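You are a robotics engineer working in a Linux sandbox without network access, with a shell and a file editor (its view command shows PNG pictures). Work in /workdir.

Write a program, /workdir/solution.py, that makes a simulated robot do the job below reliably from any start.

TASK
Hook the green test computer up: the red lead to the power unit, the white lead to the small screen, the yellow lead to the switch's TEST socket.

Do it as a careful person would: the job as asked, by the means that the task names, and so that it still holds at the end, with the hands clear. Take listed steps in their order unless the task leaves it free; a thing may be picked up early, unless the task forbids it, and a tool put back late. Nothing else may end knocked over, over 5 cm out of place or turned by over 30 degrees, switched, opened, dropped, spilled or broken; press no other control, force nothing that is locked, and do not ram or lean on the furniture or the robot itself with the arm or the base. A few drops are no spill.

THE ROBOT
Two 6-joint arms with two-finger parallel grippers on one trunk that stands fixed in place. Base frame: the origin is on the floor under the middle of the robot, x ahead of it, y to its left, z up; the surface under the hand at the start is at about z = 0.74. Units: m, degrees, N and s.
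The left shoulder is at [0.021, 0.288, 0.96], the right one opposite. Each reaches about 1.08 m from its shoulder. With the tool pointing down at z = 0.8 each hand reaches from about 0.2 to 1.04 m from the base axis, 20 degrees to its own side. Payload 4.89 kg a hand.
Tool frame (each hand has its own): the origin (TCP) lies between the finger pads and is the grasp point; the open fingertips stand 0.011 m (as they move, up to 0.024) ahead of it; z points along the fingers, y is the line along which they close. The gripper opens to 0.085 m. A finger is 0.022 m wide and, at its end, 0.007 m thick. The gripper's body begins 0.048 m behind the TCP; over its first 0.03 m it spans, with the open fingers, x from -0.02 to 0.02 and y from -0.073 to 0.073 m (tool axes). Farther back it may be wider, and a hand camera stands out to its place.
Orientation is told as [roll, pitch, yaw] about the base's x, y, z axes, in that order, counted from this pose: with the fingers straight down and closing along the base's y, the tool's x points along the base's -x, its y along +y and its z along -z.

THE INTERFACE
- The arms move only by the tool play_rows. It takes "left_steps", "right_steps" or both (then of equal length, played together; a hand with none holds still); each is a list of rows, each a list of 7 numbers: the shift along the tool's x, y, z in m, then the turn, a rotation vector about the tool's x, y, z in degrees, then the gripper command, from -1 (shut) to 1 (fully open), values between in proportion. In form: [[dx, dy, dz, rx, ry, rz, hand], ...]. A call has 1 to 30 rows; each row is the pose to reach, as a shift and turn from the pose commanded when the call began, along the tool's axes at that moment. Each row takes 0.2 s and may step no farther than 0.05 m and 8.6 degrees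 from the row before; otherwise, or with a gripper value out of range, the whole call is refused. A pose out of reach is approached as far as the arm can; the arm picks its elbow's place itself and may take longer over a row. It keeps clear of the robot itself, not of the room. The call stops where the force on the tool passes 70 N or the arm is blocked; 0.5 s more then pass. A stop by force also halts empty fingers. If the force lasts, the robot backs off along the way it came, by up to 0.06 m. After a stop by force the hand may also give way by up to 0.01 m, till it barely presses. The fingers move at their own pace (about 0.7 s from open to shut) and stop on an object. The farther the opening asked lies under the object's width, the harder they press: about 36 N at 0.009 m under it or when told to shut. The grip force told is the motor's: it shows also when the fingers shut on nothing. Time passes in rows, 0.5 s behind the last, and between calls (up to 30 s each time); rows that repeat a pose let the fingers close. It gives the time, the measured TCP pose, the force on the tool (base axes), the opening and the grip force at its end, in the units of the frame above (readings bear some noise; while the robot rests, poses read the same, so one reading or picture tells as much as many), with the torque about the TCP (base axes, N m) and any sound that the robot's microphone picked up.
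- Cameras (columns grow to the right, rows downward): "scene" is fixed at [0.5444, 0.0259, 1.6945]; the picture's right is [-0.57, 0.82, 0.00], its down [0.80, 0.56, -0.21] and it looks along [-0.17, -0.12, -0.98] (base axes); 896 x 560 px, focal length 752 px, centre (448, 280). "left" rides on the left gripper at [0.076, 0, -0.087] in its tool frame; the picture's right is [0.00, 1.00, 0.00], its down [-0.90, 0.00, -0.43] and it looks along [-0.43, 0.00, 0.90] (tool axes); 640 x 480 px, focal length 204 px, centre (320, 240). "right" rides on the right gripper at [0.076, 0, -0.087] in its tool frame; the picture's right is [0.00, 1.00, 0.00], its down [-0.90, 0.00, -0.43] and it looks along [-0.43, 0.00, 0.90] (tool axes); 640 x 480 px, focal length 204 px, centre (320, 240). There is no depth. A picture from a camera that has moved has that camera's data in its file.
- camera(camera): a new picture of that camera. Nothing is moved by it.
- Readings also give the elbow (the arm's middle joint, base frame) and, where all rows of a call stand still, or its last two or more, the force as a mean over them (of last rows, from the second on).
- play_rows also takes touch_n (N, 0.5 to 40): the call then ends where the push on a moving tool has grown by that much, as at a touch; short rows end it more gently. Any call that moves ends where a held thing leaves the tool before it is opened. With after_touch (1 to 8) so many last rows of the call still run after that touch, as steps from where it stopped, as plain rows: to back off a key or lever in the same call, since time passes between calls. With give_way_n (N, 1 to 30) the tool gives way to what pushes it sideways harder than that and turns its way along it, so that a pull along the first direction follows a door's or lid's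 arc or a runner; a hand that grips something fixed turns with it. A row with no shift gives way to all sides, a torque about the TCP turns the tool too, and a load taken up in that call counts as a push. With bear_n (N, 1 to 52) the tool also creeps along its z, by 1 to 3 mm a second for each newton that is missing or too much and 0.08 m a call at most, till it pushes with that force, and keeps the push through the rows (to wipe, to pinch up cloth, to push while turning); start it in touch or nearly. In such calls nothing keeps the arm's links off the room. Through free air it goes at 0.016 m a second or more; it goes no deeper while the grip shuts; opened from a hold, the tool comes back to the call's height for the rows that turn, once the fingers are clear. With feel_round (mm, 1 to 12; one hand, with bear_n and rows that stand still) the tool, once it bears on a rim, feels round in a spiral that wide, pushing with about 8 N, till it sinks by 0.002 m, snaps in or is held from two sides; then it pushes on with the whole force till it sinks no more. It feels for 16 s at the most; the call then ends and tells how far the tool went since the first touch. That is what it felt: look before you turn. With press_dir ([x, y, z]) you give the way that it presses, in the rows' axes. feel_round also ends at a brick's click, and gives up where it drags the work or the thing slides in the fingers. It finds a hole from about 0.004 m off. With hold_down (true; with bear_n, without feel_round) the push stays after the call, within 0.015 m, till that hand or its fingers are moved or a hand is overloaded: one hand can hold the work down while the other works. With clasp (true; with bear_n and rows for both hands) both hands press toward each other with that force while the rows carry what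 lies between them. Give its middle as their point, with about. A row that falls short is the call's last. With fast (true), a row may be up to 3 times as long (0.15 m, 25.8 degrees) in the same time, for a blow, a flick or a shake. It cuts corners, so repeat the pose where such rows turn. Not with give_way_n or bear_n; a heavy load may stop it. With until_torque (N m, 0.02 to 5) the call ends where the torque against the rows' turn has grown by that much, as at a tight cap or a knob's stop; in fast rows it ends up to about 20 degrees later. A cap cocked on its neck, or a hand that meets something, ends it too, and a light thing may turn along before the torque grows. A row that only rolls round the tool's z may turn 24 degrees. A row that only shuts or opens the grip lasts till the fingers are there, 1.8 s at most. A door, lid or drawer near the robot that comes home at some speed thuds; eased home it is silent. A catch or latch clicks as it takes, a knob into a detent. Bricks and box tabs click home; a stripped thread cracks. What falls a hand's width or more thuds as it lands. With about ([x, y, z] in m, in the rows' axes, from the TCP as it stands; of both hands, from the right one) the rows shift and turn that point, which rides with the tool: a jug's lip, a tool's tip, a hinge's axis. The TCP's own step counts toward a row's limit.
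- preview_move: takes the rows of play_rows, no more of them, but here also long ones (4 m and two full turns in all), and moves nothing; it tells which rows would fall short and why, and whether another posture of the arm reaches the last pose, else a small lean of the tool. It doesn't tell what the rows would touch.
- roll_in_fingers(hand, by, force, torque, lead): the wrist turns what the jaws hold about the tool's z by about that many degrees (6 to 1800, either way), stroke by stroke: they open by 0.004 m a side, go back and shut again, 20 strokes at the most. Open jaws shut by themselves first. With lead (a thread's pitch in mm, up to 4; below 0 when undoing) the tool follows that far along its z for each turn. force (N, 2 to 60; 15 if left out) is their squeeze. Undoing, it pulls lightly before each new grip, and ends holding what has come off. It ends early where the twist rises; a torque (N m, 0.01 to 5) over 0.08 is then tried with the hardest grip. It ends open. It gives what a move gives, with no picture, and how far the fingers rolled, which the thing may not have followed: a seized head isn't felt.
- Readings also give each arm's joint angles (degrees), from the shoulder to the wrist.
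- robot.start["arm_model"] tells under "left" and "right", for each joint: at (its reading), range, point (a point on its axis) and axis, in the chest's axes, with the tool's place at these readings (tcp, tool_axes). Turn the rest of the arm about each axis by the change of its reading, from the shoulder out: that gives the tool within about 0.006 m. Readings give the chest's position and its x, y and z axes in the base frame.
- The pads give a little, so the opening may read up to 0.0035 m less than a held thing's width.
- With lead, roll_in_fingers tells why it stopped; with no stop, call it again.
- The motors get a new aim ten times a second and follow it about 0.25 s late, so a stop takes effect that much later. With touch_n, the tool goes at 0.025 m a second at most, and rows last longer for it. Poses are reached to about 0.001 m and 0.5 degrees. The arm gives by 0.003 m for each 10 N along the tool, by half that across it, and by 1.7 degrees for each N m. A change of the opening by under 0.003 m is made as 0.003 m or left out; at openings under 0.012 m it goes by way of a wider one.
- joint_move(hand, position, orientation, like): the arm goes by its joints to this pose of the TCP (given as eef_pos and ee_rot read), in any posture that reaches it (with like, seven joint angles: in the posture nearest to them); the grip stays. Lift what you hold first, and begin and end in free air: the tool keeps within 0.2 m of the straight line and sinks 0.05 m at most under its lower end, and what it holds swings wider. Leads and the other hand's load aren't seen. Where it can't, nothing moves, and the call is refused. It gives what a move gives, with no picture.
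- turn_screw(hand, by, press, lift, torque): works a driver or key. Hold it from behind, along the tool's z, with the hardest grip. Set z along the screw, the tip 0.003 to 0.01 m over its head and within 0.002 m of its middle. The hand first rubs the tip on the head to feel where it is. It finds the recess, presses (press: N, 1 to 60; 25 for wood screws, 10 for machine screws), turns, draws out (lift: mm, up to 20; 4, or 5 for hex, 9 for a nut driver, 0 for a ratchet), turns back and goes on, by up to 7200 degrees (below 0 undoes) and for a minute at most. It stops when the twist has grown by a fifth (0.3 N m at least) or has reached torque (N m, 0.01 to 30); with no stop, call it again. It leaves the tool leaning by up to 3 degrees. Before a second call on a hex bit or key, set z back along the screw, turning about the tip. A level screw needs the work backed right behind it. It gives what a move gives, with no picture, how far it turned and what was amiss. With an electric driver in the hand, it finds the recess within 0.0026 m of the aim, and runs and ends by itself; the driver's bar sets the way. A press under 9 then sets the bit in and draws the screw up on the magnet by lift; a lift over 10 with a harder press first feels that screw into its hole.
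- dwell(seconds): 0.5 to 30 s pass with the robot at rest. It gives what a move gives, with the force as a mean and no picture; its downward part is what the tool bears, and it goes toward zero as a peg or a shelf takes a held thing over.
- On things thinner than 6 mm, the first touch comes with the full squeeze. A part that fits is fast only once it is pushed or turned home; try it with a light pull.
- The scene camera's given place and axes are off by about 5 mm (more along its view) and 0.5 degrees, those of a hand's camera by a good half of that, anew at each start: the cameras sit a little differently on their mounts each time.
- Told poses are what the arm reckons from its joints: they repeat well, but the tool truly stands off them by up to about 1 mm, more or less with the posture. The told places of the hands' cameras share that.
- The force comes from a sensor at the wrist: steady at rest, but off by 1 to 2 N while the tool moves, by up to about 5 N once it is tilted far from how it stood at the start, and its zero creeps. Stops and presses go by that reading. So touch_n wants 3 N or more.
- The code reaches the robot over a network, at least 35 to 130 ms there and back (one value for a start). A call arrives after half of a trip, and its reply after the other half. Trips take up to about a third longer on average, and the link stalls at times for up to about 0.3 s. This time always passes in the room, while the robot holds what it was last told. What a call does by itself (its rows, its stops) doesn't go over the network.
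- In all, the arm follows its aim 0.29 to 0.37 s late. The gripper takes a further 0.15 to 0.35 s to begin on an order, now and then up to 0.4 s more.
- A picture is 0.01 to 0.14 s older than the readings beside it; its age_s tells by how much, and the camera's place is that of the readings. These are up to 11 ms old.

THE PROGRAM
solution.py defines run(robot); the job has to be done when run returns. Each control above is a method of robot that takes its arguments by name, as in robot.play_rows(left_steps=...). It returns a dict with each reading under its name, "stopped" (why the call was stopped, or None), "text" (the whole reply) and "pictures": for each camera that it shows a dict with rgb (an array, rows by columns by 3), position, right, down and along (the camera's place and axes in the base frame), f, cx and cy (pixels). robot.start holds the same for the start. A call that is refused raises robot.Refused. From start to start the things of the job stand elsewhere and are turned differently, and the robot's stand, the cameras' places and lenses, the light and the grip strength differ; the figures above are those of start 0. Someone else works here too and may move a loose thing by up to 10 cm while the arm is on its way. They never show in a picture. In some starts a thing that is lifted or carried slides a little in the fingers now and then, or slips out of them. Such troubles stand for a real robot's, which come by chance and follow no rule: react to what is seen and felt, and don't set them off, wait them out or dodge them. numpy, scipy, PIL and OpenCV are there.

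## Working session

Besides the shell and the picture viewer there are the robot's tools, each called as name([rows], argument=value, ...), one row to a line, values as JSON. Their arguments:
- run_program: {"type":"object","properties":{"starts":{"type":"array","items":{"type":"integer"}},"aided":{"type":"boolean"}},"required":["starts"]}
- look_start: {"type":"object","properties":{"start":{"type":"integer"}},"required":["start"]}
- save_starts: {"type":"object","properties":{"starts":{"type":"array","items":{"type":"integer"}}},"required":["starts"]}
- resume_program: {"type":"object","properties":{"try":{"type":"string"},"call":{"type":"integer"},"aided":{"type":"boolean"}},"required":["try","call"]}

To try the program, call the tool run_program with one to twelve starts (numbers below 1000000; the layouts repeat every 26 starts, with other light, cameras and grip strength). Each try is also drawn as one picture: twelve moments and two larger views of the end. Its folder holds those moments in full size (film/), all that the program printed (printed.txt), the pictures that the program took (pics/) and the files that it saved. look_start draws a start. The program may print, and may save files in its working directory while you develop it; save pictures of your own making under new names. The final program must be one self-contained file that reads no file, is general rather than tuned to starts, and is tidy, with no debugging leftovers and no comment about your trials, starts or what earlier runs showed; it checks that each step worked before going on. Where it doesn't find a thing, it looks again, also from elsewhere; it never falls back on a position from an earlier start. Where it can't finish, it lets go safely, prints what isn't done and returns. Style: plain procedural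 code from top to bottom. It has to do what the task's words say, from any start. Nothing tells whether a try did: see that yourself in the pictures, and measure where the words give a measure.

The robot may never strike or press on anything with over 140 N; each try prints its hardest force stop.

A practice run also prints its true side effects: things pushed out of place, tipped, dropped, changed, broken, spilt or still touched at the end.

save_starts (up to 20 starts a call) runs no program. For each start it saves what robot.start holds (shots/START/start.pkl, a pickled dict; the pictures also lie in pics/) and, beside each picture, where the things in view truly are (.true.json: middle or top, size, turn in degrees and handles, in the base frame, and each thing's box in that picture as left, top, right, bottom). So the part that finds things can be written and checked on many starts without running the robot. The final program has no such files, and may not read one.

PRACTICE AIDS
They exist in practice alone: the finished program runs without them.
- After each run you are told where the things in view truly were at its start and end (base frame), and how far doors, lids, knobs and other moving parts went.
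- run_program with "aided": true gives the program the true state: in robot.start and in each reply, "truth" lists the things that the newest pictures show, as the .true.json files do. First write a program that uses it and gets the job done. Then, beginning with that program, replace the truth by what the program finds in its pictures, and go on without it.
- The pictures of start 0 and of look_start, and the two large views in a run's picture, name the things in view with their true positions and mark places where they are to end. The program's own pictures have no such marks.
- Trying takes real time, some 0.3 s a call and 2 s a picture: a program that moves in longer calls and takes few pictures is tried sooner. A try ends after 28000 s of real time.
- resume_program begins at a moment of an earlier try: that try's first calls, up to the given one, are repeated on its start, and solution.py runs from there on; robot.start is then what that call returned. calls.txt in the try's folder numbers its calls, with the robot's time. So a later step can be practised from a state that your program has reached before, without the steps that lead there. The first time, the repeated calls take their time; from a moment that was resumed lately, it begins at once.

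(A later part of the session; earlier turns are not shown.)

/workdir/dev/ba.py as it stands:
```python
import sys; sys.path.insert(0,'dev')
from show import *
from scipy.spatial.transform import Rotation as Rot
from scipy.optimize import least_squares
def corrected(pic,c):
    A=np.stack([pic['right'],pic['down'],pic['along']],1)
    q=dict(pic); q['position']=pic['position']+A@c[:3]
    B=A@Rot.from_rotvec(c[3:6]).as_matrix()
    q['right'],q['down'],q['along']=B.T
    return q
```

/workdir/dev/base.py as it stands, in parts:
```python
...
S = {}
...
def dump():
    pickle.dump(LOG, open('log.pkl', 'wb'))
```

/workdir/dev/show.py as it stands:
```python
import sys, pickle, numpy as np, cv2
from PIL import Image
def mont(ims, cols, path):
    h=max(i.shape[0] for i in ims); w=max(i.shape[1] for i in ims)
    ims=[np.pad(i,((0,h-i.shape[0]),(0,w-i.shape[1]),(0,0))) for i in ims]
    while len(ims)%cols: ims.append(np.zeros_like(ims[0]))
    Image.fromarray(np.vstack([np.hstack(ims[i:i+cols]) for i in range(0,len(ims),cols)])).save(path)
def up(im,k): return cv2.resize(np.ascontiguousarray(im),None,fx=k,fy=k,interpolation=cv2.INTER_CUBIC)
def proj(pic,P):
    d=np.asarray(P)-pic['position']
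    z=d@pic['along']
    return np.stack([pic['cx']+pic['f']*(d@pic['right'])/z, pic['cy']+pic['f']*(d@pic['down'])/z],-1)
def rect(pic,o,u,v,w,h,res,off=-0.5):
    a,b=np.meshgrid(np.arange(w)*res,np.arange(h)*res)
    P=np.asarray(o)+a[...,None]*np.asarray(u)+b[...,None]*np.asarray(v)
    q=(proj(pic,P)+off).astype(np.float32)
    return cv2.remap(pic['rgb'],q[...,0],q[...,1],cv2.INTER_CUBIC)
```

View /workdir/tmp/a.png

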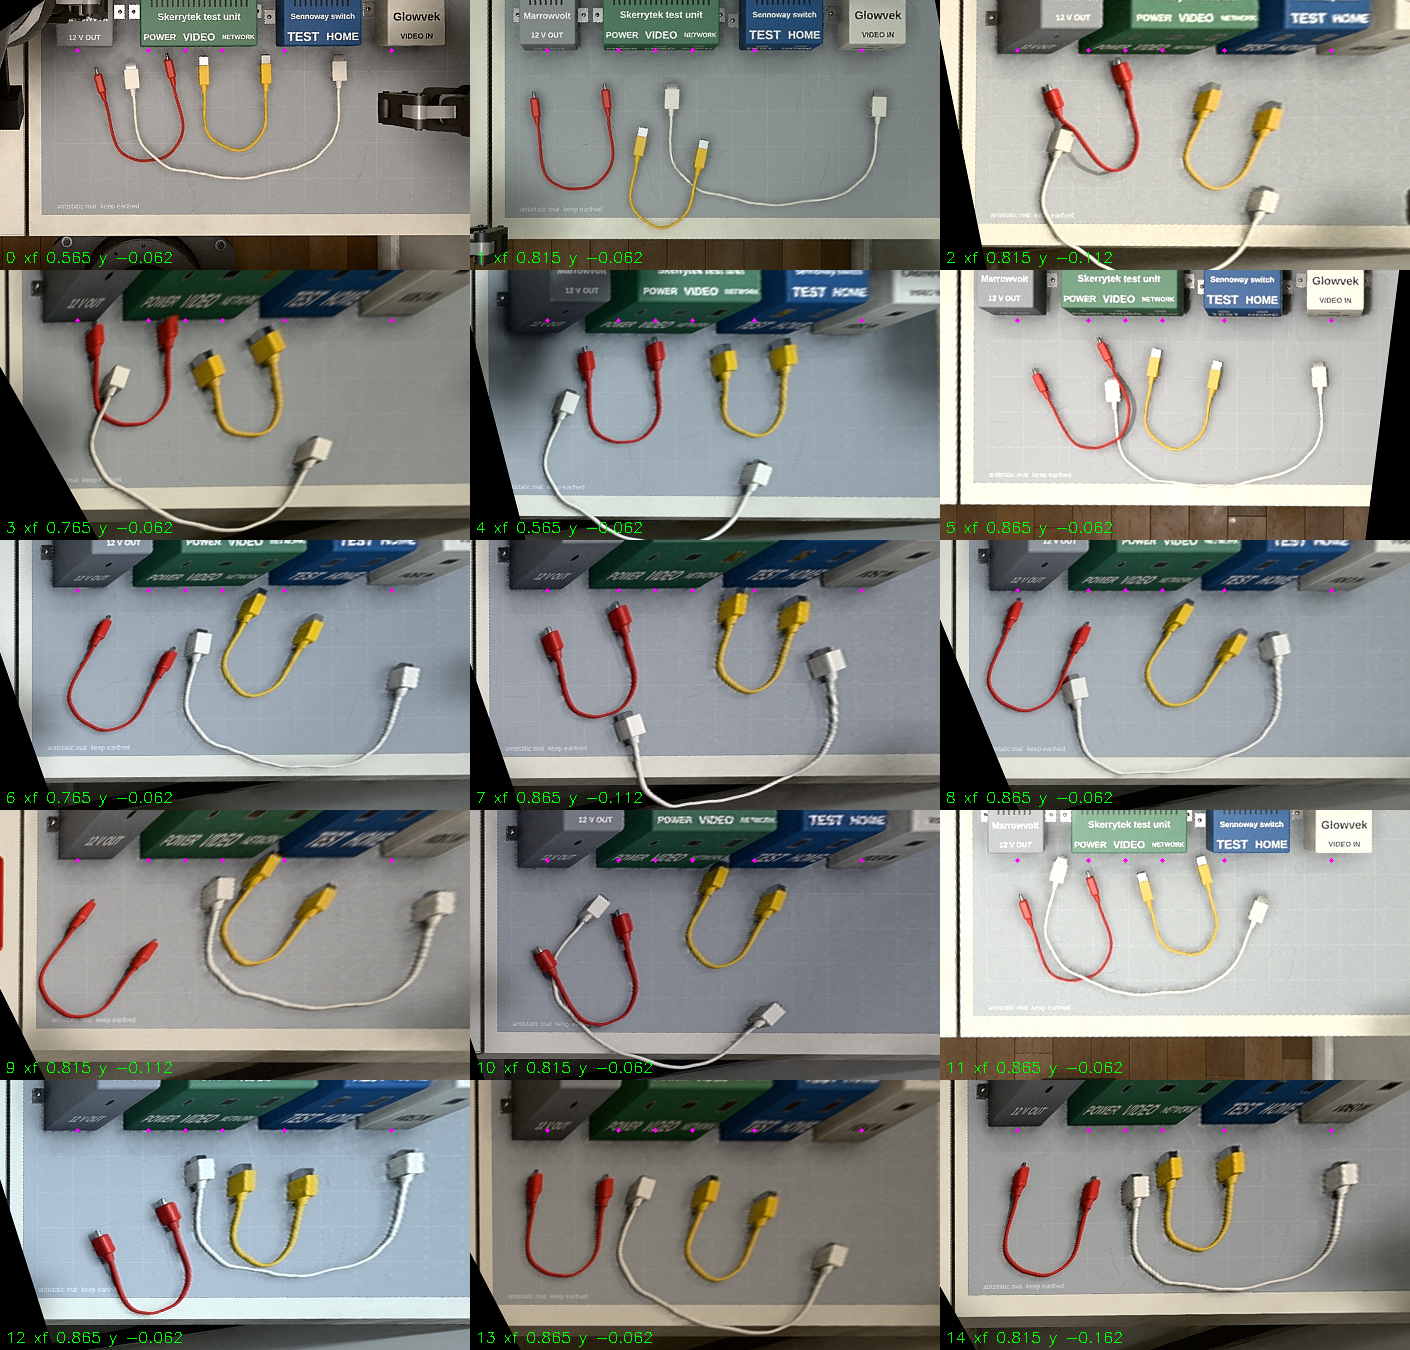

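View /workdir/tmp/b.png

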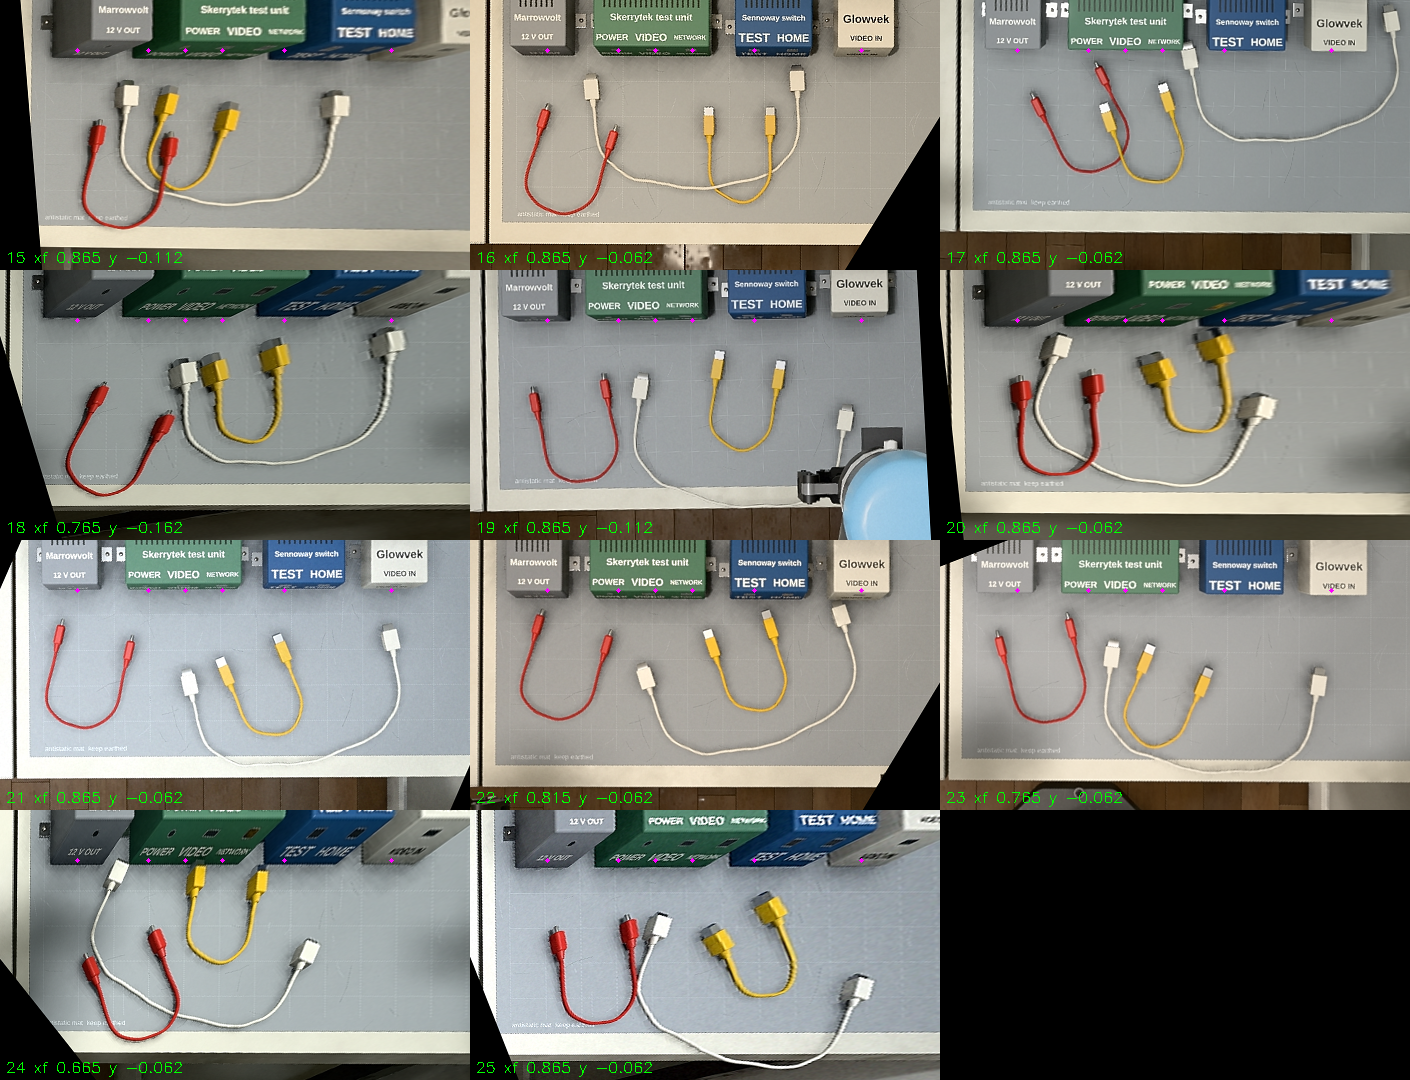

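```bash
cd /workdir; ls runs/005_start0 runs/005_start0/film runs/006_start0; tail -30 runs/005_start0/printed.txt | cut -c1-300; python3 - <<'E'
import sys; sys.path.insert(0,'dev')
from show import *
L=pickle.load(open('runs/005_start0/log.pkl','rb'))
for i,l in enumerate(L):
    print(i,l['tag'],l['cam'],[ (t['name'],t['corners']) for t in l['truth'] if 'red lead' in t['name']])
E
```

```text
runs/005_start0:
calls.txt
film
film.png
log.pkl
pics
printed.txt
solution.py

runs/005_start0/film:
00_0s.png
01_11s.png
02_22s.png
03_37s.png
04_49s.png
05_61s.png
06_73s.png
07_80s.png
08_93s.png
09_111s.png
10_117s.png
11_129s.png

runs/006_start0:
calls.txt
film
film.png
log.pkl
pics
printed.txt
solution.py
lift [0.5193, 0.0276, 0.7947] [-0.1, 0.1, 4.8] F [0.4, -0.3, -0.6] T [0.04, 0.06, -0.01] gap 0.02 35.8 None []
pre [0.5358, -0.0614, 0.7962] [0.0, -0.2, 0.0] F [0.0, 0.5, -0.2] T [-0.08, 0.02, 0.0] gap 0.02 36.4 None []
  in [0.537, -0.0616, 0.796] [0.0, -0.2, 0.0] F [-0.1, -0.3, -0.1] T [0.04, 0.0, 0.0] gap 0.02 36.0 None []
  in [0.5384, -0.0619, 0.7958] [0.0, -0.2, 0.0] F [0.0, -0.3, 0.2] T [0.04, 0.01, 0.01] gap 0.02 35.8 None []
  in [0.5398, -0.0623, 0.7959] [0.0, -0.2, 0.0] F [0.0, -0.3, 0.1] T [0.02, 0.02, 0.01] gap 0.02 35.7 None []
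  in [0.5413, -0.0618, 0.7957] [0.0, -0.1, 0.0] F [-2.3, 0.7, 0.0] T [0.01, 0.06, 0.03] gap 0.02 35.7 None []
  in [0.542, -0.0617, 0.7956] [0.0, 0.0, 0.0] F [-4.3, -0.7, 1.0] T [-0.02, 0.09, 0.0] gap 0.02 36.2 None []
  in [0.5429, -0.0618, 0.7958] [-0.1, 0.1, 0.0] F [-6.1, -0.8, 1.4] T [0.0, 0.13, 0.0] gap 0.02 36.1 None []
  in [0.5436, -0.0618, 0.7958] [0.0, 0.2, 0.0] F [-7.4, -0.4, 1.5] T [0.02, 0.15, 0.01] gap 0.02 35.6 None []
  in [0.5441, -0.0622, 0.796] [0.0, 0.3, 0.0] F [-10.1, -0.6, 1.8] T [0.02, 0.18, 0.01] gap 0.02 35.7 None []
  in [0.5452, -0.0616, 0.7958] [0.0, 0.4, 0.1] F [-13.7, -0.2, 2.6] T [0.01, 0.22, 0.02] gap 0.02 35.9 None []
  in [0.5457, -0.0615, 0.7959] [-0.1, 0.6, 0.0] F [-16.1, -1.9, 2.8] T [-0.03, 0.27, -0.02] gap 0.02 35.7 None []
  in [0.5493, -0.0616, 0.7958] [0.0, 0.3, 0.0] F [-11.1, 0.4, 1.0] T [-0.04, 0.13, -0.02] gap 0.02 35.6 None ['heard: snap']
  in [0.5494, -0.0615, 0.7958] [0.0, 0.5, 0.0] F [-16.0, 0.1, 2.3] T [-0.05, 0.18, -0.06] gap 0.02 35.9 None []
  in [0.5495, -0.0615, 0.7959] [0.0, 0.6, 0.0] F [-19.7, 0.4, 3.2] T [-0.03, 0.24, -0.05] gap 0.02 35.5 None []
  in [0.5496, -0.0615, 0.7959] [-0.1, 0.9, 0.0] F [-25.5, -0.6, 4.7] T [-0.06, 0.28, -0.05] gap 0.02 35.1 None []
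open [0.5496, -0.0615, 0.7959] [-0.1, 0.8, 0.0] F [-0.1, 0.2, -0.3] T [-0.03, 0.01, 0.01] gap 0.0321 0.0 None []
down [0.525, -0.0726, 0.765] [-0.2, 0.1, 1.0] F [-0.6, 0.0, 0.6] T [0.01, 0.01, 0.02] gap 0.0289 0.1 None ['stops so far: 1, the hardest at 70 N']
shut [0.5244, -0.0725, 0.7661] [-0.2, 0.0, 1.1] F [-3.4, 3.0, 2.5] T [0.01, -0.05, 0.06] gap 0.014 35.2 None ['stops so far: 1, the hardest at 70 N']
lift [0.5217, -0.074, 0.7938] [0.6, 0.3, 1.5] F [-14.3, 0.8, 0.7] T [0.12, 0.19, 0.19] gap 0.014 35.4 None ['stops so far: 1, the hardest at 70 N']
pre [0.5321, -0.1139, 0.7957] [-0.2, 0.0, -0.1] F [-6.8, 0.0, -0.8] T [-0.1, 0.15, 0.28] gap 0.014 35.8 None ['stops so far: 1, the hardest at 70 N']
  in [0.533, -0.1148, 0.7956] [-0.2, 0.0, -0.1] F [-7.7, -1.8, -0.6] T [-0.09, 0.15, 0.29] gap 0.014 36.0 None ['stops so far: 1, the hardest at 70 N']
  in [0.5346, -0.1157, 0.7957] [-0.3, 0.1, 0.0] F [-9.3, -4.1, -0.2] T [-0.04, 0.16, 0.32] gap 0.014 35.6 None ['stops so far: 1, the hardest at 70 N']
  in [0.5361, -0.1155, 0.796] [-0.3, 0.1, 0.0] F [-9.0, -4.3, -0.4] T [-0.08, 0.11, 0.31] gap 0.014 36.4 None ['stops so far: 1, the hardest at 70 N']
  in [0.5366, -0.116, 0.7962] [-0.4, 0.2, 0.0] F [-12.7, -7.2, 0.3] T [-0.09, 0.16, 0.32] gap 0.014 35.5 None ['stops so far: 1, the hardest at 70 N']
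  in [0.5367, -0.1159, 0.7962] [-0.4, 0.4, -0.1] F [-16.0, -7.7, 1.4] T [-0.12, 0.24, 0.3] gap 0.014 36.1 None ['stops so far: 1, the hardest at 70 N']
  in [0.5368, -0.1159, 0.7963] [-0.4, 0.6, -0.1] F [-19.7, -7.1, 2.2] T [-0.11, 0.28, 0.28] gap 0.014 35.8 None ['stops so far: 1, the hardest at 70 N']
  in [0.5368, -0.1159, 0.7963] [-0.4, 0.7, -0.1] F [-23.7, -6.7, 2.8] T [-0.11, 0.3, 0.26] gap 0.014 35.9 None ['stops so far: 1, the hardest at 70 N']
  in [0.5369, -0.1159, 0.7964] [-0.4, 1.0, -0.1] F [-30.1, -8.2, 4.4] T [-0.11, 0.37, 0.24] gap 0.014 35.4 None ['stops so far: 1, the hardest at 70 N']
open [0.5329, -0.1169, 0.7936] [-0.8, 1.8, 1.2] F [-7.8, -2.6, -1.1] T [-0.09, 0.1, 0.28] gap 0.0259 0.1 None ['stops so far: 1, the hardest at 70 N']
0 above right [('red lead', [[0.513, -0.031, 0.746], [0.493, 0.066, 0.746], [0.413, 0.037, 0.742], [0.427, -0.035, 0.742]])]
1 down right [('red lead', [[0.513, -0.031, 0.746], [0.493, 0.066, 0.746], [0.413, 0.037, 0.742], [0.427, -0.035, 0.742]])]
2 shut right [('red lead', [[0.513, -0.031, 0.746], [0.493, 0.066, 0.746], [0.413, 0.037, 0.742], [0.427, -0.035, 0.742]])]
3 lift right [('red lead', [[0.513, -0.031, 0.776], [0.493, 0.066, 0.746], [0.413, 0.037, 0.742], [0.426, -0.03, 0.748]])]
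4 pre right [('red lead', [[0.514, -0.01, 0.775], [0.493, 0.067, 0.746], [0.412, 0.04, 0.742], [0.423, -0.023, 0.749]])]
5  scene [('red lead', [[0.514, -0.01, 0.775], [0.493, 0.067, 0.746], [0.412, 0.04, 0.742], [0.423, -0.023, 0.749]])]
6 in right [('red lead', [[0.529, -0.01, 0.776], [0.492, 0.069, 0.746], [0.415, 0.046, 0.742], [0.428, -0.014, 0.748]])]
7 open right [('red lead', [[0.529, -0.01, 0.776], [0.492, 0.069, 0.746], [0.415, 0.046, 0.742], [0.428, -0.014, 0.748]])]
8 up right [('red lead', [[0.529, -0.01, 0.776], [0.492, 0.069, 0.746], [0.415, 0.046, 0.742], [0.428, -0.014, 0.748]])]
9 above right [('red lead', [[0.529, -0.01, 0.776], [0.492, 0.069, 0.746], [0.415, 0.046, 0.742], [0.428, -0.014, 0.748]])]
10 down right [('red lead', [[0.529, -0.01, 0.776], [0.492, 0.069, 0.746], [0.415, 0.046, 0.742], [0.428, -0.014, 0.748]])]
11 shut right [('red lead', [[0.529, -0.01, 0.776], [0.492, 0.069, 0.746], [0.415, 0.046, 0.742], [0.428, -0.014, 0.748]])]
12 lift right [('red lead', [[0.529, -0.01, 0.776], [0.492, 0.069, 0.746], [0.415, 0.047, 0.742], [0.43, -0.015, 0.756]])]
13 pre right [('red lead', [[0.557, -0.057, 0.749], [0.502, -0.001, 0.746], [0.46, -0.071, 0.746], [0.51, -0.126, 0.748]])]
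14  scene [('red lead', [[0.557, -0.057, 0.749], [0.502, -0.001, 0.746], [0.46, -0.071, 0.746], [0.51, -0.126, 0.748]])]
15 in right [('red lead', [[0.557, -0.057, 0.749], [0.502, -0.001, 0.746], [0.46, -0.071, 0.746], [0.51, -0.126, 0.748]])]
16 open right [('red lead', [[0.557, -0.057, 0.749], [0.502, -0.001, 0.746], [0.46, -0.071, 0.746], [0.51, -0.126, 0.748]])]
17 up right [('red lead', [[0.557, -0.057, 0.749], [0.502, -0.001, 0.746], [0.46, -0.071, 0.746], [0.51, -0.126, 0.748]])]
18 above right [('red lead', [[0.557, -0.057, 0.749], [0.502, -0.001, 0.746], [0.46, -0.071, 0.746], [0.51, -0.126, 0.748]])]
19 down right [('red lead', [[0.557, -0.057, 0.749], [0.502, -0.001, 0.746], [0.46, -0.071, 0.746], [0.51, -0.126, 0.748]])]
20 shut right [('red lead', [[0.557, -0.057, 0.746], [0.502, -0.001, 0.746], [0.46, -0.071, 0.746], [0.51, -0.126, 0.743]])]
21 lift right [('red lead', [[0.553, -0.055, 0.746], [0.5, -0.005, 0.752], [0.458, -0.077, 0.769], [0.51, -0.125, 0.752]])]
22 pre right [('red lead', [[0.557, -0.055, 0.746], [0.492, -0.031, 0.749], [0.467, -0.109, 0.769], [0.527, -0.138, 0.754]])]
23  scene [('red lead', [[0.557, -0.055, 0.746], [0.492, -0.031, 0.749], [0.467, -0.109, 0.769], [0.527, -0.138, 0.754]])]
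24 in right [('red lead', [[0.557, -0.055, 0.746], [0.491, -0.032, 0.75], [0.468, -0.111, 0.771], [0.529, -0.138, 0.756]])]
25 open right [('red lead', [[0.557, -0.055, 0.746], [0.488, -0.031, 0.746], [0.461, -0.111, 0.746], [0.524, -0.138, 0.743]])]
26 up right [('red lead', [[0.557, -0.055, 0.746], [0.488, -0.031, 0.746], [0.461, -0.111, 0.746], [0.524, -0.138, 0.743]])]
```

```bash
cd /workdir; cat > dev/t.py <<'E'
import sys,json,glob; sys.path.insert(0,'dev')
from show import *
from scipy.spatial.transform import Rotation as Rot
R0=np.diag([-1.,1,-1])
ims=[]
for s in (3,12,13):
    L=pickle.load(open(f'runs/007_start{s}/log.pkl','rb'))
    for i,cols in ((11,(220,280)),(11,(360,420)),(10,(290,350))):
        l=L[i]; pic=l['pic']; S=l['S']; h=l['cam']
        p=np.array(S[h+'_eef_pos']); R=Rot.from_euler('xyz',S[h+'_ee_rot'],degrees=True).as_matrix()@R0
        g=S[h+'_finger_gap']
        print(s,i,g,R.T@(pic['position']-p),R.T@pic['along'],pic['f'],pic['cx'],pic['cy'])
        im=(255*(pic['rgb']/255.)**.7).astype(np.uint8)
        c=up(im[250:330,cols[0]:cols[1]],6)
        tip=.011 if g>.08 else .0244
        for sg in (-1,1):
            for x in (-.011,.011):
                for y in (g/2,g/2+.0075):
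                    for z in (tip,tip-.0375):
                        q=proj(pic,p+R@[x,sg*y,z])
                        cv2.circle(c,(int((q[0]-cols[0])*6),int((q[1]-250)*6)),2,(255,0,0),-1)
        ims.append(c)
mont([ims[i] for i in (0,1,2,3,4,5,6,7,8)],3,'tmp/a.png')
z=set()
for f in glob.glob('shots/*/pics/*.true.json'):
    j=json.load(open(f)); T= j if isinstance(j,list) else j['things']
    z|={t['foot_top_z'][0] for t in T if t['name']=='red tray'}
print(z)
E
python3 dev/t.py
```

```text
3 11 0.0853 [ 0.07710924  0.00043188 -0.08666457] [-4.28699611e-01 -5.10849862e-04  9.03356875e-01] 203.5 320.0 240.0
3 11 0.0853 [ 0.07710924  0.00043188 -0.08666457] [-4.28699611e-01 -5.10849862e-04  9.03356875e-01] 203.5 320.0 240.0
3 10 0.0 [ 0.07669864  0.00069816 -0.08647122] [-4.29350194e-01 -4.47556065e-04  9.03111278e-01] 203.5 320.0 240.0
12 11 0.0852 [ 0.07595316  0.00053177 -0.0865035 ] [-4.30232067e-01 -7.42637220e-04  9.02759695e-01] 203.5 320.0 240.0
12 11 0.0852 [ 0.07595316  0.00053177 -0.0865035 ] [-4.30232067e-01 -7.42637220e-04  9.02759695e-01] 203.5 320.0 240.0
12 10 0.0 [ 0.07535022  0.00067981 -0.08676994] [-4.29074904e-01 -6.96517901e-05  9.03253996e-01] 203.5 320.0 240.0
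13 11 0.0851 [ 0.07634831  0.00045991 -0.08659933] [-4.31416885e-01 -1.14812289e-04  9.02201174e-01] 203.5 320.0 240.0
13 11 0.0851 [ 0.07634831  0.00045991 -0.08659933] [-4.31416885e-01 -1.14812289e-04  9.02201174e-01] 203.5 320.0 240.0
13 10 0.0 [ 0.07579919  0.00066618 -0.0863982 ] [-0.43110959 -0.00115447  0.90230147] 203.5 320.0 240.0
{0.74}
```

View /workdir/tmp/a.png

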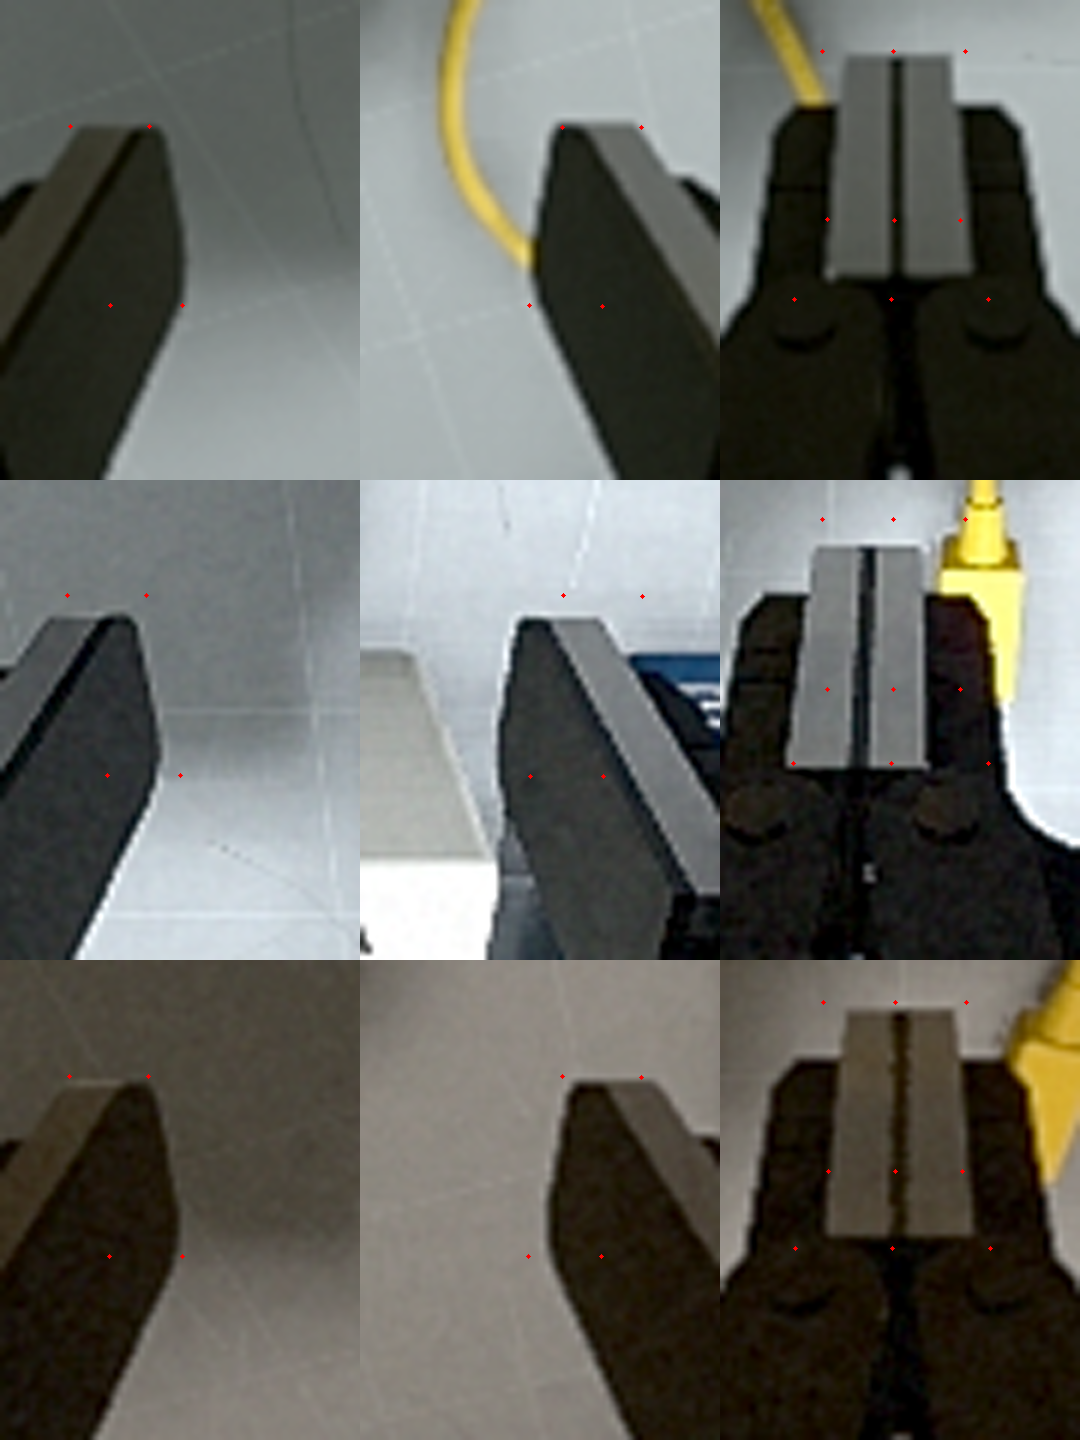

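```bash
cd /workdir; cat > dev/t.py <<'E'
import sys,json,glob; sys.path.insert(0,'dev')
from show import *
from scipy.spatial.transform import Rotation as Rot
np.set_printoptions(precision=2,suppress=True,linewidth=150)
R0=np.diag([-1.,1,-1])
for s in (3,12):
    L=pickle.load(open(f'runs/007_start{s}/log.pkl','rb'))
    for l in L:
        pic=l['pic']; S=l['S']; h=l['cam']
        p=np.array(S[h+'_eef_pos']); R=Rot.from_euler('xyz',S[h+'_ee_rot'],degrees=True).as_matrix()@R0
        print(s,l['tag'],h,1000*R.T@(pic['position']-p),1000*R.T@pic['along'],1000*(R.T@pic['right'])[0], S[h+'_finger_gap'])
print(pic.keys(), pic['position'])
for s in range(0,26,3):
    S=pickle.load(open(f'shots/{s}/start.pkl','rb'))
    for h in ('left','right'):
        pic=S['pictures'][h]
        p=np.array(S[h+'_eef_pos']); R=Rot.from_euler('xyz',S[h+'_ee_rot'],degrees=True).as_matrix()@R0
        print(s,h,1000*R.T@(pic['position']-p),1000*R.T@pic['along'],pic['f'])
E
python3 dev/t.py
```

```text
3 over right [ 76.8   0.5 -86.9] [-429.     0.1  903.3] 1.0 0.0853
3 over right [ 76.7    0.55 -86.6 ] [-428.8     0.88  903.4 ] 0.4 0.0853
3 tilt right [ 76.6    0.44 -86.79] [-428.83    0.82  903.32] 1.1590791137841432 0.0853
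3 tilt right [ 77.09   0.41 -86.69] [-430.12   -0.38  902.81] 0.7210033411311565 0.0853
3 tilt right [ 76.77   0.88 -86.77] [-429.07   -0.32  903.26] -0.16365425341550482 0.0853
3 tilt right [ 76.79   0.27 -86.82] [-428.45   -1.42  903.54] 0.5958776909825634 0.0853
3 vert right [ 76.85   0.35 -86.57] [-428.78    0.48  903.35] 0.5972065607625353 0.0853
3 vert right [ 76.45   0.45 -86.67] [-429.18   -0.42  903.25] -0.30366473264237276 0.0853
3 vert right [ 76.35   0.35 -86.7 ] [-429.28    0.32  903.16] 0.1900489271697882 0.0853
3 vert right [ 76.8    0.4  -86.63] [-429.55   -0.4   903.01] -0.20104597695612522 0.0853
3 shut right [ 76.7    0.7  -86.47] [-429.35   -0.45  903.11] 0.8153539923532167 0.0
3 plug right [ 77.11   0.43 -86.66] [-428.7    -0.51  903.36] 0.48443150303138555 0.0853
3 plug right [ 76.57   0.36 -86.8 ] [-429.3     1.17  903.17] 0.8931484212636059 0.0853
3 plug right [ 76.61   0.35 -86.91] [-429.13    0.83  903.27] 0.36406485453533627 0.0853
3 plug right [ 76.61   0.35 -86.4 ] [-428.9    -0.51  903.3 ] 0.672322232688629 0.0853
3 over left [ 76.5    0.05 -86.6 ] [-429.2    -0.12  903.2 ] -0.4 0.0853
3 tilt left [ 76.29   0.28 -86.7 ] [-429.36   -0.63  903.19] 0.36859124579048824 0.0853
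3 tilt left [ 76.4    0.13 -86.76] [-429.08    0.19  903.26] 0.20796274902423043 0.0853
3 vert left [ 76.31   0.25 -86.43] [-429.07   -0.49  903.31] -0.17164058091651097 0.0853
3 shut left [ 76.55  -0.33 -86.77] [-429.78    0.51  902.95] 1.30896828165359 0.0
12 over right [ 75.65   0.42 -86.63] [-429.63    0.23  903.05] 1.0488184966634362 0.0852
12 over right [ 75.75   0.22 -86.53] [-430.43    0.43  902.75] 0.8482955073878877 0.0852
12 tilt right [ 75.91   0.33 -86.06] [-429.59   -0.39  903.01] -0.5408823464354278 0.0852
12 tilt right [ 76.15   0.49 -86.52] [-429.9     0.14  902.89] 0.8593815276074834 0.0852
12 tilt right [ 75.68   0.33 -86.21] [-429.95    0.05  902.84] 0.4405743449585367 0.0852
12 tilt right [ 76.12   0.37 -86.18] [-430.36   -0.18  902.67] 0.9116059362040815 0.0852
12 vert right [ 75.95   0.32 -86.23] [-430.33   -0.78  902.75] -0.792935587167648 0.0852
12 vert right [ 76.     0.48 -86.67] [-428.75   -0.43  903.4 ] 0.5515231655004847 0.0852
12 vert right [ 75.76   0.47 -86.7 ] [-430.14    0.37  902.76] 0.5819318879199143 0.0852
12 vert right [ 75.2    0.38 -86.16] [-429.35   -0.33  903.11] -0.6516092822696454 0.0852
12 shut right [ 75.35   0.68 -86.77] [-429.07   -0.07  903.25] 0.15135238076782784 0.0
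12 plug right [ 75.95   0.53 -86.5 ] [-430.23   -0.74  902.76] 0.24995272954599768 0.0852
12 plug right [ 75.66   0.15 -86.57] [-429.44   -0.35  903.11] 0.7143962605842544 0.0852
12 plug right [ 75.75   0.36 -86.7 ] [-429.15    0.03  903.21] -0.10012194118889517 0.0852
12 plug right [ 75.77   0.5  -86.4 ] [-430.17   -0.81  902.8 ] 0.350111885340026 0.0852
12 plug right [ 75.63   0.36 -86.4 ] [-429.59   -0.45  903.  ] -0.8272234175440609 0.0852
12 over left [ 76.15   0.45 -86.77] [-429.78   -1.38  902.95] -0.4991265742736947 0.0852
12 tilt left [ 76.52   0.19 -86.72] [-430.28   -0.94  902.67] 0.7032967566991394 0.0852
12 tilt left [ 76.39  -0.25 -86.52] [-430.28    0.64  902.74] 0.5569425947079705 0.0852
12 vert left [ 76.3   -0.04 -86.74] [-429.51   -0.59  903.03] -0.1260418038471985 0.0852
12 shut left [ 75.96  -0.03 -86.7 ] [-429.84   -1.31  902.87] -0.3803197966863899 0.0
dict_keys(['position', 'right', 'down', 'along', 'f', 'cx', 'cy', 'age_s', 'rgb']) [0.66 0.06 0.93]
0 left [ 76.45  -0.15 -86.83] [-428.92    1.08  903.35] 203.5
0 right [ 76.1    0.75 -86.6 ] [-430.      0.02  902.8 ] 203.5
3 left [ 76.65   0.1  -86.53] [-429.52   -0.2   903.05] 203.5
3 right [ 76.6   0.8 -86.6] [-429.     0.2  903.3] 203.5
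6 left [ 76.6   0.4 -86.7] [-430.8    0.5  902.5] 203.5
6 right [ 75.85   0.65 -86.83] [-429.62    0.28  903.05] 203.5
9 left [ 76.5   0.  -86.8] [-431.    -0.2  902.4] 203.5
9 right [ 76.65  -0.7  -86.93] [-429.92    0.5   902.95] 203.5
12 left [ 76.15   0.1  -86.67] [-430.28   -0.6   902.75] 203.5
12 right [ 75.75   0.42 -86.43] [-430.43    0.13  902.65] 203.5
15 left [ 76.45  -0.07 -86.67] [-431.07    1.1   902.35] 203.5
15 right [ 77.1  -0.5 -86.3] [-429.9    2.2  902.9] 203.5
18 left [ 76.3   -0.03 -86.4 ] [-429.5     0.45  903.1 ] 203.5
18 right [ 75.95   0.68 -86.77] [-429.28    1.03  903.15] 203.5
21 left [ 76.65   0.1  -86.47] [-429.68    1.4   902.95] 203.5
21 right [ 76.5   -0.45 -85.7 ] [-429.5     1.38  903.  ] 203.5
24 left [ 76.4   0.1 -86.5] [-431.8   -0.3  902. ] 203.5
24 right [ 76.6   0.3 -86.7] [-431.2    0.   902.3] 203.5
```

```bash
cd /workdir; cat > dev/data.py <<'E'
import sys,json,glob; sys.path.insert(0,'dev')
from show import *
np.set_printoptions(precision=2,suppress=True,linewidth=170)
BENCH={0: (0.565, -0.062), 1: (0.815, -0.062), 2: (0.815, -0.112), 3: (0.765, -0.062), 4: (0.565, -0.062), 5: (0.865, -0.062), 6: (0.765, -0.062), 7: (0.865, -0.112), 8: (0.865, -0.062), 9: (0.815, -0.112), 10: (0.815, -0.062), 11: (0.865, -0.062), 12: (0.865, -0.062), 13: (0.865, -0.062), 14: (0.815, -0.162), 15: (0.865, -0.112), 16: (0.865, -0.062), 17: (0.865, -0.062), 18: (0.765, -0.162), 19: (0.865, -0.112), 20: (0.865, -0.062), 21: (0.865, -0.062), 22: (0.815, -0.062), 23: (0.765, -0.062), 24: (0.665, -0.062), 25: (0.865, -0.062)}
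SURVEY=(2,3,5,10,11,12,13,15,17,18,21,24)
def survey(s): return pickle.load(open(f'runs/007_start{s}/log.pkl','rb'))
E
cat > dev/cal.py <<'E'
import sys; sys.path.insert(0,'dev')
from data import *
from ba import corrected
from scipy.spatial.transform import Rotation as Rot
from scipy.optimize import least_squares
from scipy.ndimage import map_coordinates
R0=np.diag([-1.,1,-1])
def toolpose(l):
    S,h=l['S'],l['cam']
    return np.array(S[h+'_eef_pos']),Rot.from_euler('xyz',S[h+'_ee_rot'],degrees=True).as_matrix()@R0,S[h+'_finger_gap']
TIP=.011
def pad_edges(gap):
    # points, direction along edge, direction toward the brighter side (tool frame)
    out=[]
    for s in (-1,1):
        y=s*gap/2
        for x in np.linspace(-.006,.006,7): out.append(([x,y,TIP],[1,0,0],[0,0,1],0))
        for z in np.linspace(.005,.02,7): out.append(([-.011,y,TIP-z],[0,0,1],[-1,0,0],1))
        for d in np.linspace(.001,.005,4): out.append(([.011,y+s*d,TIP],[0,1,0],[0,0,1],2))
    return [np.array(v,float) for v in zip(*out)]
def calibrate(views,dbg=False):
    data=[]
    for pic,p,R,gap in views:
        P,T,B,kind=pad_edges(gap)
        W=p+P@R.T
        q=proj(pic,W)
        t=proj(pic,W+.001*T@R.T)-q; t/=np.linalg.norm(t,axis=1)[:,None]
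        n=t[:,::-1]*[1,-1]
        n*=np.sign(np.sum(n*(proj(pic,W+.001*B@R.T)-q),1))[:,None]
        g=cv2.GaussianBlur(pic['rgb'].astype(np.float32).mean(2),(0,0),.6)
        data.append((pic,W,n,g,kind))
    def step(g,q):
        return map_coordinates(g,[q[...,1]-.5,q[...,0]-.5],order=1)
    # coarse
    best=None
    sh=np.stack(np.meshgrid(np.arange(-9,9.1,1),np.arange(-9,9.1,1)),-1).reshape(-1,1,2)
    c=np.zeros(6)
    scores=[]
    cands=[np.array([a,b,d,0,0,0])/1000 for a in np.arange(-8,8.1,.8) for b in np.arange(-8,8.1,.8) for d in np.arange(-8,8.1,2)]
    tot=np.zeros(len(cands))
    for pic,W,n,g,kind in data:
        q=np.array([proj(corrected(pic,c),W) for c in cands])
        lg=np.log(g+15)
        tot+=np.clip(step(lg,q+1.2*n)-step(lg,q-1.2*n),-.7,.7).sum(1)
    c=cands[np.argmax(tot)]
    for it in range(2):
        obs=[]
        for pic,W,n,g,kind in data:
            q=proj(corrected(pic,c),W)
            s=np.arange(-2.5,2.51,.1)
            pr=step(g,q[:,None]+s[None,:,None]*n[:,None])
            d=np.maximum(np.gradient(pr,axis=1),0)**2
            e=(d@s)/(d.sum(1)+1e-9)
            w=np.clip((pr[:,-1]-pr[:,0])/40,0,1)
            obs.append((q+e[:,None]*n,w))
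        def res(c):
            r=[w*np.sum((proj(corrected(pic,c),W)-o)*n,1)/.3 for (pic,W,n,g,k),(o,w) in zip(data,obs)]
            return np.concatenate(r+[c[:3]/.003,c[3:]/.005])
        # weight so that many samples do not overrule priors
        k=1/np.sqrt(len(data)*3)
        f=lambda c:np.concatenate([np.tanh(res(c)[:-6]/2)*2*k,res(c)[-6:]])
        c=least_squares(f,c,x_scale=.001).x
    if dbg:
        r=res(c)[:-6]*.3; kind=np.concatenate([d[4] for d in data])
        print('  res by kind',np.array([np.median(r[kind==k]) for k in range(3)]),np.array([r[kind==k].std() for k in range(3)]),end=' ')
    return c
if __name__=='__main__':
    C={}
    for s in SURVEY:
        L=survey(s)
        for h in ('right','left'):
            V=[(l['pic'],*toolpose(l)) for l in L if l['cam']==h and l['tag'] in ('over','tilt','plug')]
            c=calibrate(V[:6],True); C[s,h]=c
            print(s,h,c*1000)
    pickle.dump(C,open('tmp/cal.pkl','wb'))
E
time python3 dev/cal.py
```

```text
  res by kind [-0.55  0.38  0.01] [0.81 0.85 0.38] 2 right [-0.33 -0.92 -2.01  0.23 -0.51 -2.68]
  res by kind [-0.27  0.48 -0.01] [0.85 0.98 0.3 ] 2 left [-0.79 -0.3   3.78  0.76  0.13 -0.08]
  res by kind [-0.11  0.04  0.  ] [0.43 0.29 0.34] 3 right [-0.47  1.74 -1.69 -0.51  0.82  2.  ]
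  res by kind [-1.26  0.12  0.14] [0.63 0.28 0.41] 3 left [ 2.38  2.24  3.87 -0.21  0.59 -0.04]
  res by kind [-0.2   0.67  0.29] [0.34 0.68 0.57] 5 right [-0.11 -2.18 -5.32  0.54 -1.29 -4.31]
  res by kind [-0.05 -0.    0.  ] [0.36 0.44 0.19] 5 left [-1.13  1.03  2.49 -0.08  0.99  4.69]
  res by kind [-0.  0.  0.] [0.33 0.32 0.54] 10 right [-2.24 -1.62  3.79  0.74 -1.33 -1.61]
  res by kind [-0.45  0.1   0.  ] [0.84 1.08 0.3 ] 10 left [-0.98 -2.42  4.03  1.31 -0.7   2.37]
  res by kind [-0.62  0.28  0.01] [0.92 1.01 0.35] 11 right [ 1.18 -0.67 -1.38  0.19  0.35 -1.42]
  res by kind [-0.   -0.01  0.  ] [0.4  0.46 0.42] 11 left [-1.15  1.8  -0.66 -0.73 -1.43 -3.38]
  res by kind [-0.07  0.    0.06] [0.31 0.3  0.6 ] 12 right [ 2.88 -0.41 -3.88 -0.15  0.28 -2.21]
  res by kind [-0.55  0.65  0.02] [0.67 0.92 0.4 ] 12 left [-1.   -0.98 -0.56  0.44 -0.85 -1.04]
  res by kind [-0.02  0.    0.  ] [0.44 0.24 0.36] 13 right [-0.3   1.64  0.78 -0.49 -0.1   0.55]
  res by kind [-0.83  0.95  0.02] [0.79 0.76 0.36] 13 left [-0.27 -0.3  -4.3  -0.18 -0.33  0.24]
  res by kind [-0.03  0.    0.  ] [0.52 0.4  0.37] 15 right [ 3.38 -0.57  2.28  0.38  1.3  -0.1 ]
  res by kind [-0.3   0.32  0.09] [0.88 0.84 0.22] 15 left [-0.33 -1.81  8.05  1.49 -1.29 -5.22]
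  res by kind [0.02 0.   0.  ] [0.48 0.36 0.53] 17 right [-1.45  2.55  1.28 -0.74 -0.82 -0.22]
  res by kind [-0.03  0.03  0.  ] [0.31 0.42 0.46] 17 left [-0.39  3.13 -0.1  -0.76 -0.71  0.36]
  res by kind [0.04 0.   0.  ] [0.42 0.33 0.52] 18 right [-0.31  1.15  3.48 -0.07  0.26  1.  ]
  res by kind [-0.02 -0.02  0.  ] [0.51 0.33 0.69] 18 left [-2.15 -0.26 -0.23 -0.02 -1.09 -0.35]
  res by kind [-0.02 -0.07  0.  ] [0.45 0.38 0.19] 21 right [-0.33  0.79 -7.9  -1.19 -0.56 -0.47]
  res by kind [-0.05  0.05  0.  ] [0.14 0.36 0.84] 21 left [-1.73  1.81 -1.3  -0.52  0.55  4.03]
  res by kind [-0.17  0.05  0.35] [0.55 0.43 0.8 ] 24 right [ 0.19  2.67  0.87 -0.55  0.8   2.54]
  res by kind [-0.17  1.66  0.07] [0.69 0.74 0.29] 24 left [ 1.75 -2.92 -2.9   0.77  0.19 -1.45]
real	0m14.323s
user	0m14.222s
sys	0m0.188s
```

```bash
cd /workdir; cat > dev/cal.py <<'E'
import sys; sys.path.insert(0,'dev')
from data import *
from ba import corrected
from scipy.spatial.transform import Rotation as Rot
from scipy.optimize import least_squares
from scipy.ndimage import map_coordinates
R0=np.diag([-1.,1,-1])
def toolpose(l):
    S,h=l['S'],l['cam']
    return np.array(S[h+'_eef_pos']),Rot.from_euler('xyz',S[h+'_ee_rot'],degrees=True).as_matrix()@R0,S[h+'_finger_gap']
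TIP=.011
def pad_edges(gap):
    out=[]
    for s in (-1,1):
        y=s*gap/2
        for x in np.linspace(-.005,.005,7): out.append(([x,y,TIP],[1,0,0],[0,0,1],0))
        for z in np.linspace(.006,.02,7): out.append(([-.011,y,TIP-z],[0,0,1],[-1,0,0],1))
        for d in np.linspace(.001,.005,5): out.append(([.011,y+s*d,TIP],[0,1,0],[0,0,1],2))
    return [np.array(v,float) for v in zip(*out)]
def calibrate(views,dbg=False):
    pic=dict(views[0][0])
    pic['position']=np.mean([R.T@(v['position']-p) for v,p,R,g in views],0)
    for k in ('right','down','along'): pic[k]=np.mean([R.T@v[k] for v,p,R,g in views],0)
    g=np.max([cv2.GaussianBlur(v[0]['rgb'].astype(np.float32).max(2),(0,0),.6) for v in views],0)
    W,T,B,kind=pad_edges(views[0][3])
    q=proj(pic,W)
    t=proj(pic,W+.001*T)-q; t/=np.linalg.norm(t,axis=1)[:,None]
    n=t[:,::-1]*[1,-1]
    n*=np.sign(np.sum(n*(proj(pic,W+.001*B)-q),1))[:,None]
    def step(g,q):
        return map_coordinates(g,[q[...,1]-.5,q[...,0]-.5],order=1)
    cands=[np.array([a,b,d,0,0,0])/1000 for a in np.arange(-8,8.1,.8) for b in np.arange(-8,8.1,.8) for d in np.arange(-12,12.1,1.5)]
    q=np.array([proj(corrected(pic,c),W) for c in cands])
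    c=cands[np.argmax((step(g,q+1.2*n)-step(g,q-1.2*n)).sum(1))]
    for it in range(3):
        q=proj(corrected(pic,c),W)
        s=np.arange(-2.,2.01,.1)
        pr=step(g,q[:,None]+s[None,:,None]*n[:,None])
        d=np.maximum(np.gradient(pr,axis=1),0)**2
        o=q+((d@s)/(d.sum(1)+1e-9))[:,None]*n
        res=lambda c:np.sum((proj(corrected(pic,c),W)-o)*n,1)
        c=least_squares(lambda c:np.concatenate([np.tanh(res(c)/.6)*2,c[:3]/.003,c[3:]/.005]),c,x_scale=.001).x
    if dbg:
        r=res(c)
        print('  res by kind',np.array([np.median(r[kind==k]) for k in range(3)]),np.array([r[kind==k].std() for k in range(3)]),end=' ')
    return c
if __name__=='__main__':
    C={}
    for s in SURVEY:
        L=survey(s)
        for h in ('right','left'):
            V=[(l['pic'],*toolpose(l)) for l in L if l['cam']==h and l['tag'] in ('over','tilt','plug','vert')]
            if h=='left':
                S=pickle.load(open(f'shots/{s}/start.pkl','rb')); V.append((S['pictures'][h],*toolpose(dict(S=S,cam=h))))
            c=calibrate(V,True); C[s,h]=c
            print(s,h,c*1000)
    pickle.dump(C,open('tmp/cal.pkl','wb'))
E
time python3 dev/cal.py
cat > dev/t.py <<'E'
import sys; sys.path.insert(0,'dev')
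from data import *
from ba import corrected
C=pickle.load(open('tmp/cal.pkl','rb'))
ims=[]
for s in (2,12,13,17,21,24):
    L=survey(s); xf,yv=BENCH[s]
    row=[]
    for i,y in ((16,.152),(2,.03),(3,-.06),(4,-.165),(5,-.288)):
        l=L[i]; pic=corrected(l['pic'],C[s,l['cam']])
        w=200 if i in (16,5) else 320
        im=rect(pic,[xf,yv+y+w*.00015,.795],[0,-1,0],[0,0,-1],w,190,.0003).copy()
        for sy in (.152,.052,0,-.052,-.138,-.19,-.288):
            cv2.circle(im,(int(round((y+w*.00015-sy)/.0003)),int(round(.019/.0003))),1,(255,0,255),-1)
        row.append(im)
    ims.append(np.hstack(row))
mont(ims,1,'tmp/a.png')
E
python3 dev/t.py
```

```text
  res by kind [ 0.07 -0.07 -0.16] [0.08 0.09 1.42] 2 right [-0.52  1.05 -2.67 -1.98 -2.87 -0.43]
  res by kind [ 0.01 -0.03  0.44] [0.15 0.07 1.19] 2 left [ 0.52  1.93  3.   -0.42 -2.16  2.92]
  res by kind [ 0.03 -0.04 -0.29] [0.11 0.07 0.56] 3 right [-0.46  1.68 -1.7  -1.95  2.24  3.72]
  res by kind [-0.   -0.02  0.47] [0.1  0.07 1.28] 3 left [ 2.29  4.13  0.26 -1.14  1.17 -1.31]
  res by kind [-0.04  0.03  0.14] [0.11 0.08 0.82] 5 right [-0.   -0.4  -4.76  0.59 -1.11  4.23]
  res by kind [-0.11  0.93  0.  ] [0.99 0.87 0.07] 5 left [-1.5  -1.09  3.43  0.19 -0.86  6.99]
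  res by kind [ 0.04 -0.1  -0.92] [0.08 0.07 0.95] 10 right [-2.36 -1.78  4.03 -0.58 -0.44 -1.71]
  res by kind [ 0.02 -0.04 -1.34] [0.11 0.05 0.55] 10 left [-2.03 -0.21  3.38 -0.33  0.9   2.42]
  res by kind [-0.89  0.91 -0.02] [0.84 0.86 0.08] 11 right [ 1.15 -0.62 -1.21  0.   -0.52 -3.66]
  res by kind [-0.1   0.12  0.56] [0.08 0.09 1.01] 11 left [-1.11  1.68 -0.69  1.18 -1.62 -3.06]
  res by kind [ 0.03 -0.04  0.52] [0.14 0.08 1.23] 12 right [ 3.21 -0.46 -3.55 -1.21 -1.54  0.18]
  res by kind [-0.01  1.51  0.06] [0.07 0.05 0.12] 12 left [-1.55 -1.45 -2.45  0.65 -0.66 -0.15]
  res by kind [-0.03  0.    0.02] [0.09 0.06 1.17] 13 right [-0.2   1.67  1.17  0.22 -0.65  3.24]
  res by kind [ 0.14 -0.17 -0.1 ] [0.1  0.05 0.26] 13 left [-0.05  1.8  -5.37 -3.4   1.35  0.19]
  res by kind [-0.87  0.89  0.  ] [0.84 0.82 0.14] 15 right [ 4.04 -2.62  3.25  0.9   1.74 -2.37]
  res by kind [ 0.01 -0.01 -1.52] [0.1  0.09 1.02] 15 left [-0.8   0.11  7.45 -0.36 -3.47 -5.19]
  res by kind [-0.04  0.06  1.34] [0.09 0.08 1.35] 17 right [-1.45  2.37  1.34  0.21 -0.22  3.53]
  res by kind [-0.84  0.8   0.01] [0.82 0.78 0.14] 17 left [ 0.33  1.11  1.11  0.39 -0.87 -3.13]
  res by kind [ 0.08 -0.09 -0.04] [0.12 0.05 0.71] 18 right [-0.26  1.12  3.68 -1.93  1.    4.28]
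  res by kind [ 0.04 -0.06 -1.57] [0.1  0.08 0.62] 18 left [-2.   -0.26 -0.28 -1.43 -1.87 -0.21]
  res by kind [-0.75  0.84  0.07] [0.74 0.79 0.2 ] 21 right [-1.05 -1.32 -7.19 -0.21 -0.76 -0.  ]
  res by kind [-0.03  1.57  0.01] [0.13 0.16 0.19] 21 left [-1.59 -0.08 -2.25  0.35 -0.82  4.28]
  res by kind [ 0.07 -0.07 -0.19] [0.1  0.09 0.86] 24 right [ 0.18  3.29  0.65 -2.02  0.1   1.  ]
  res by kind [ 0.04 -0.09 -0.06] [0.35 0.91 0.56] 24 left [ 3.75  0.63  2.62 -1.33 -1.32  4.04]
real	0m12.273s
user	0m12.250s
sys	0m0.200s
```

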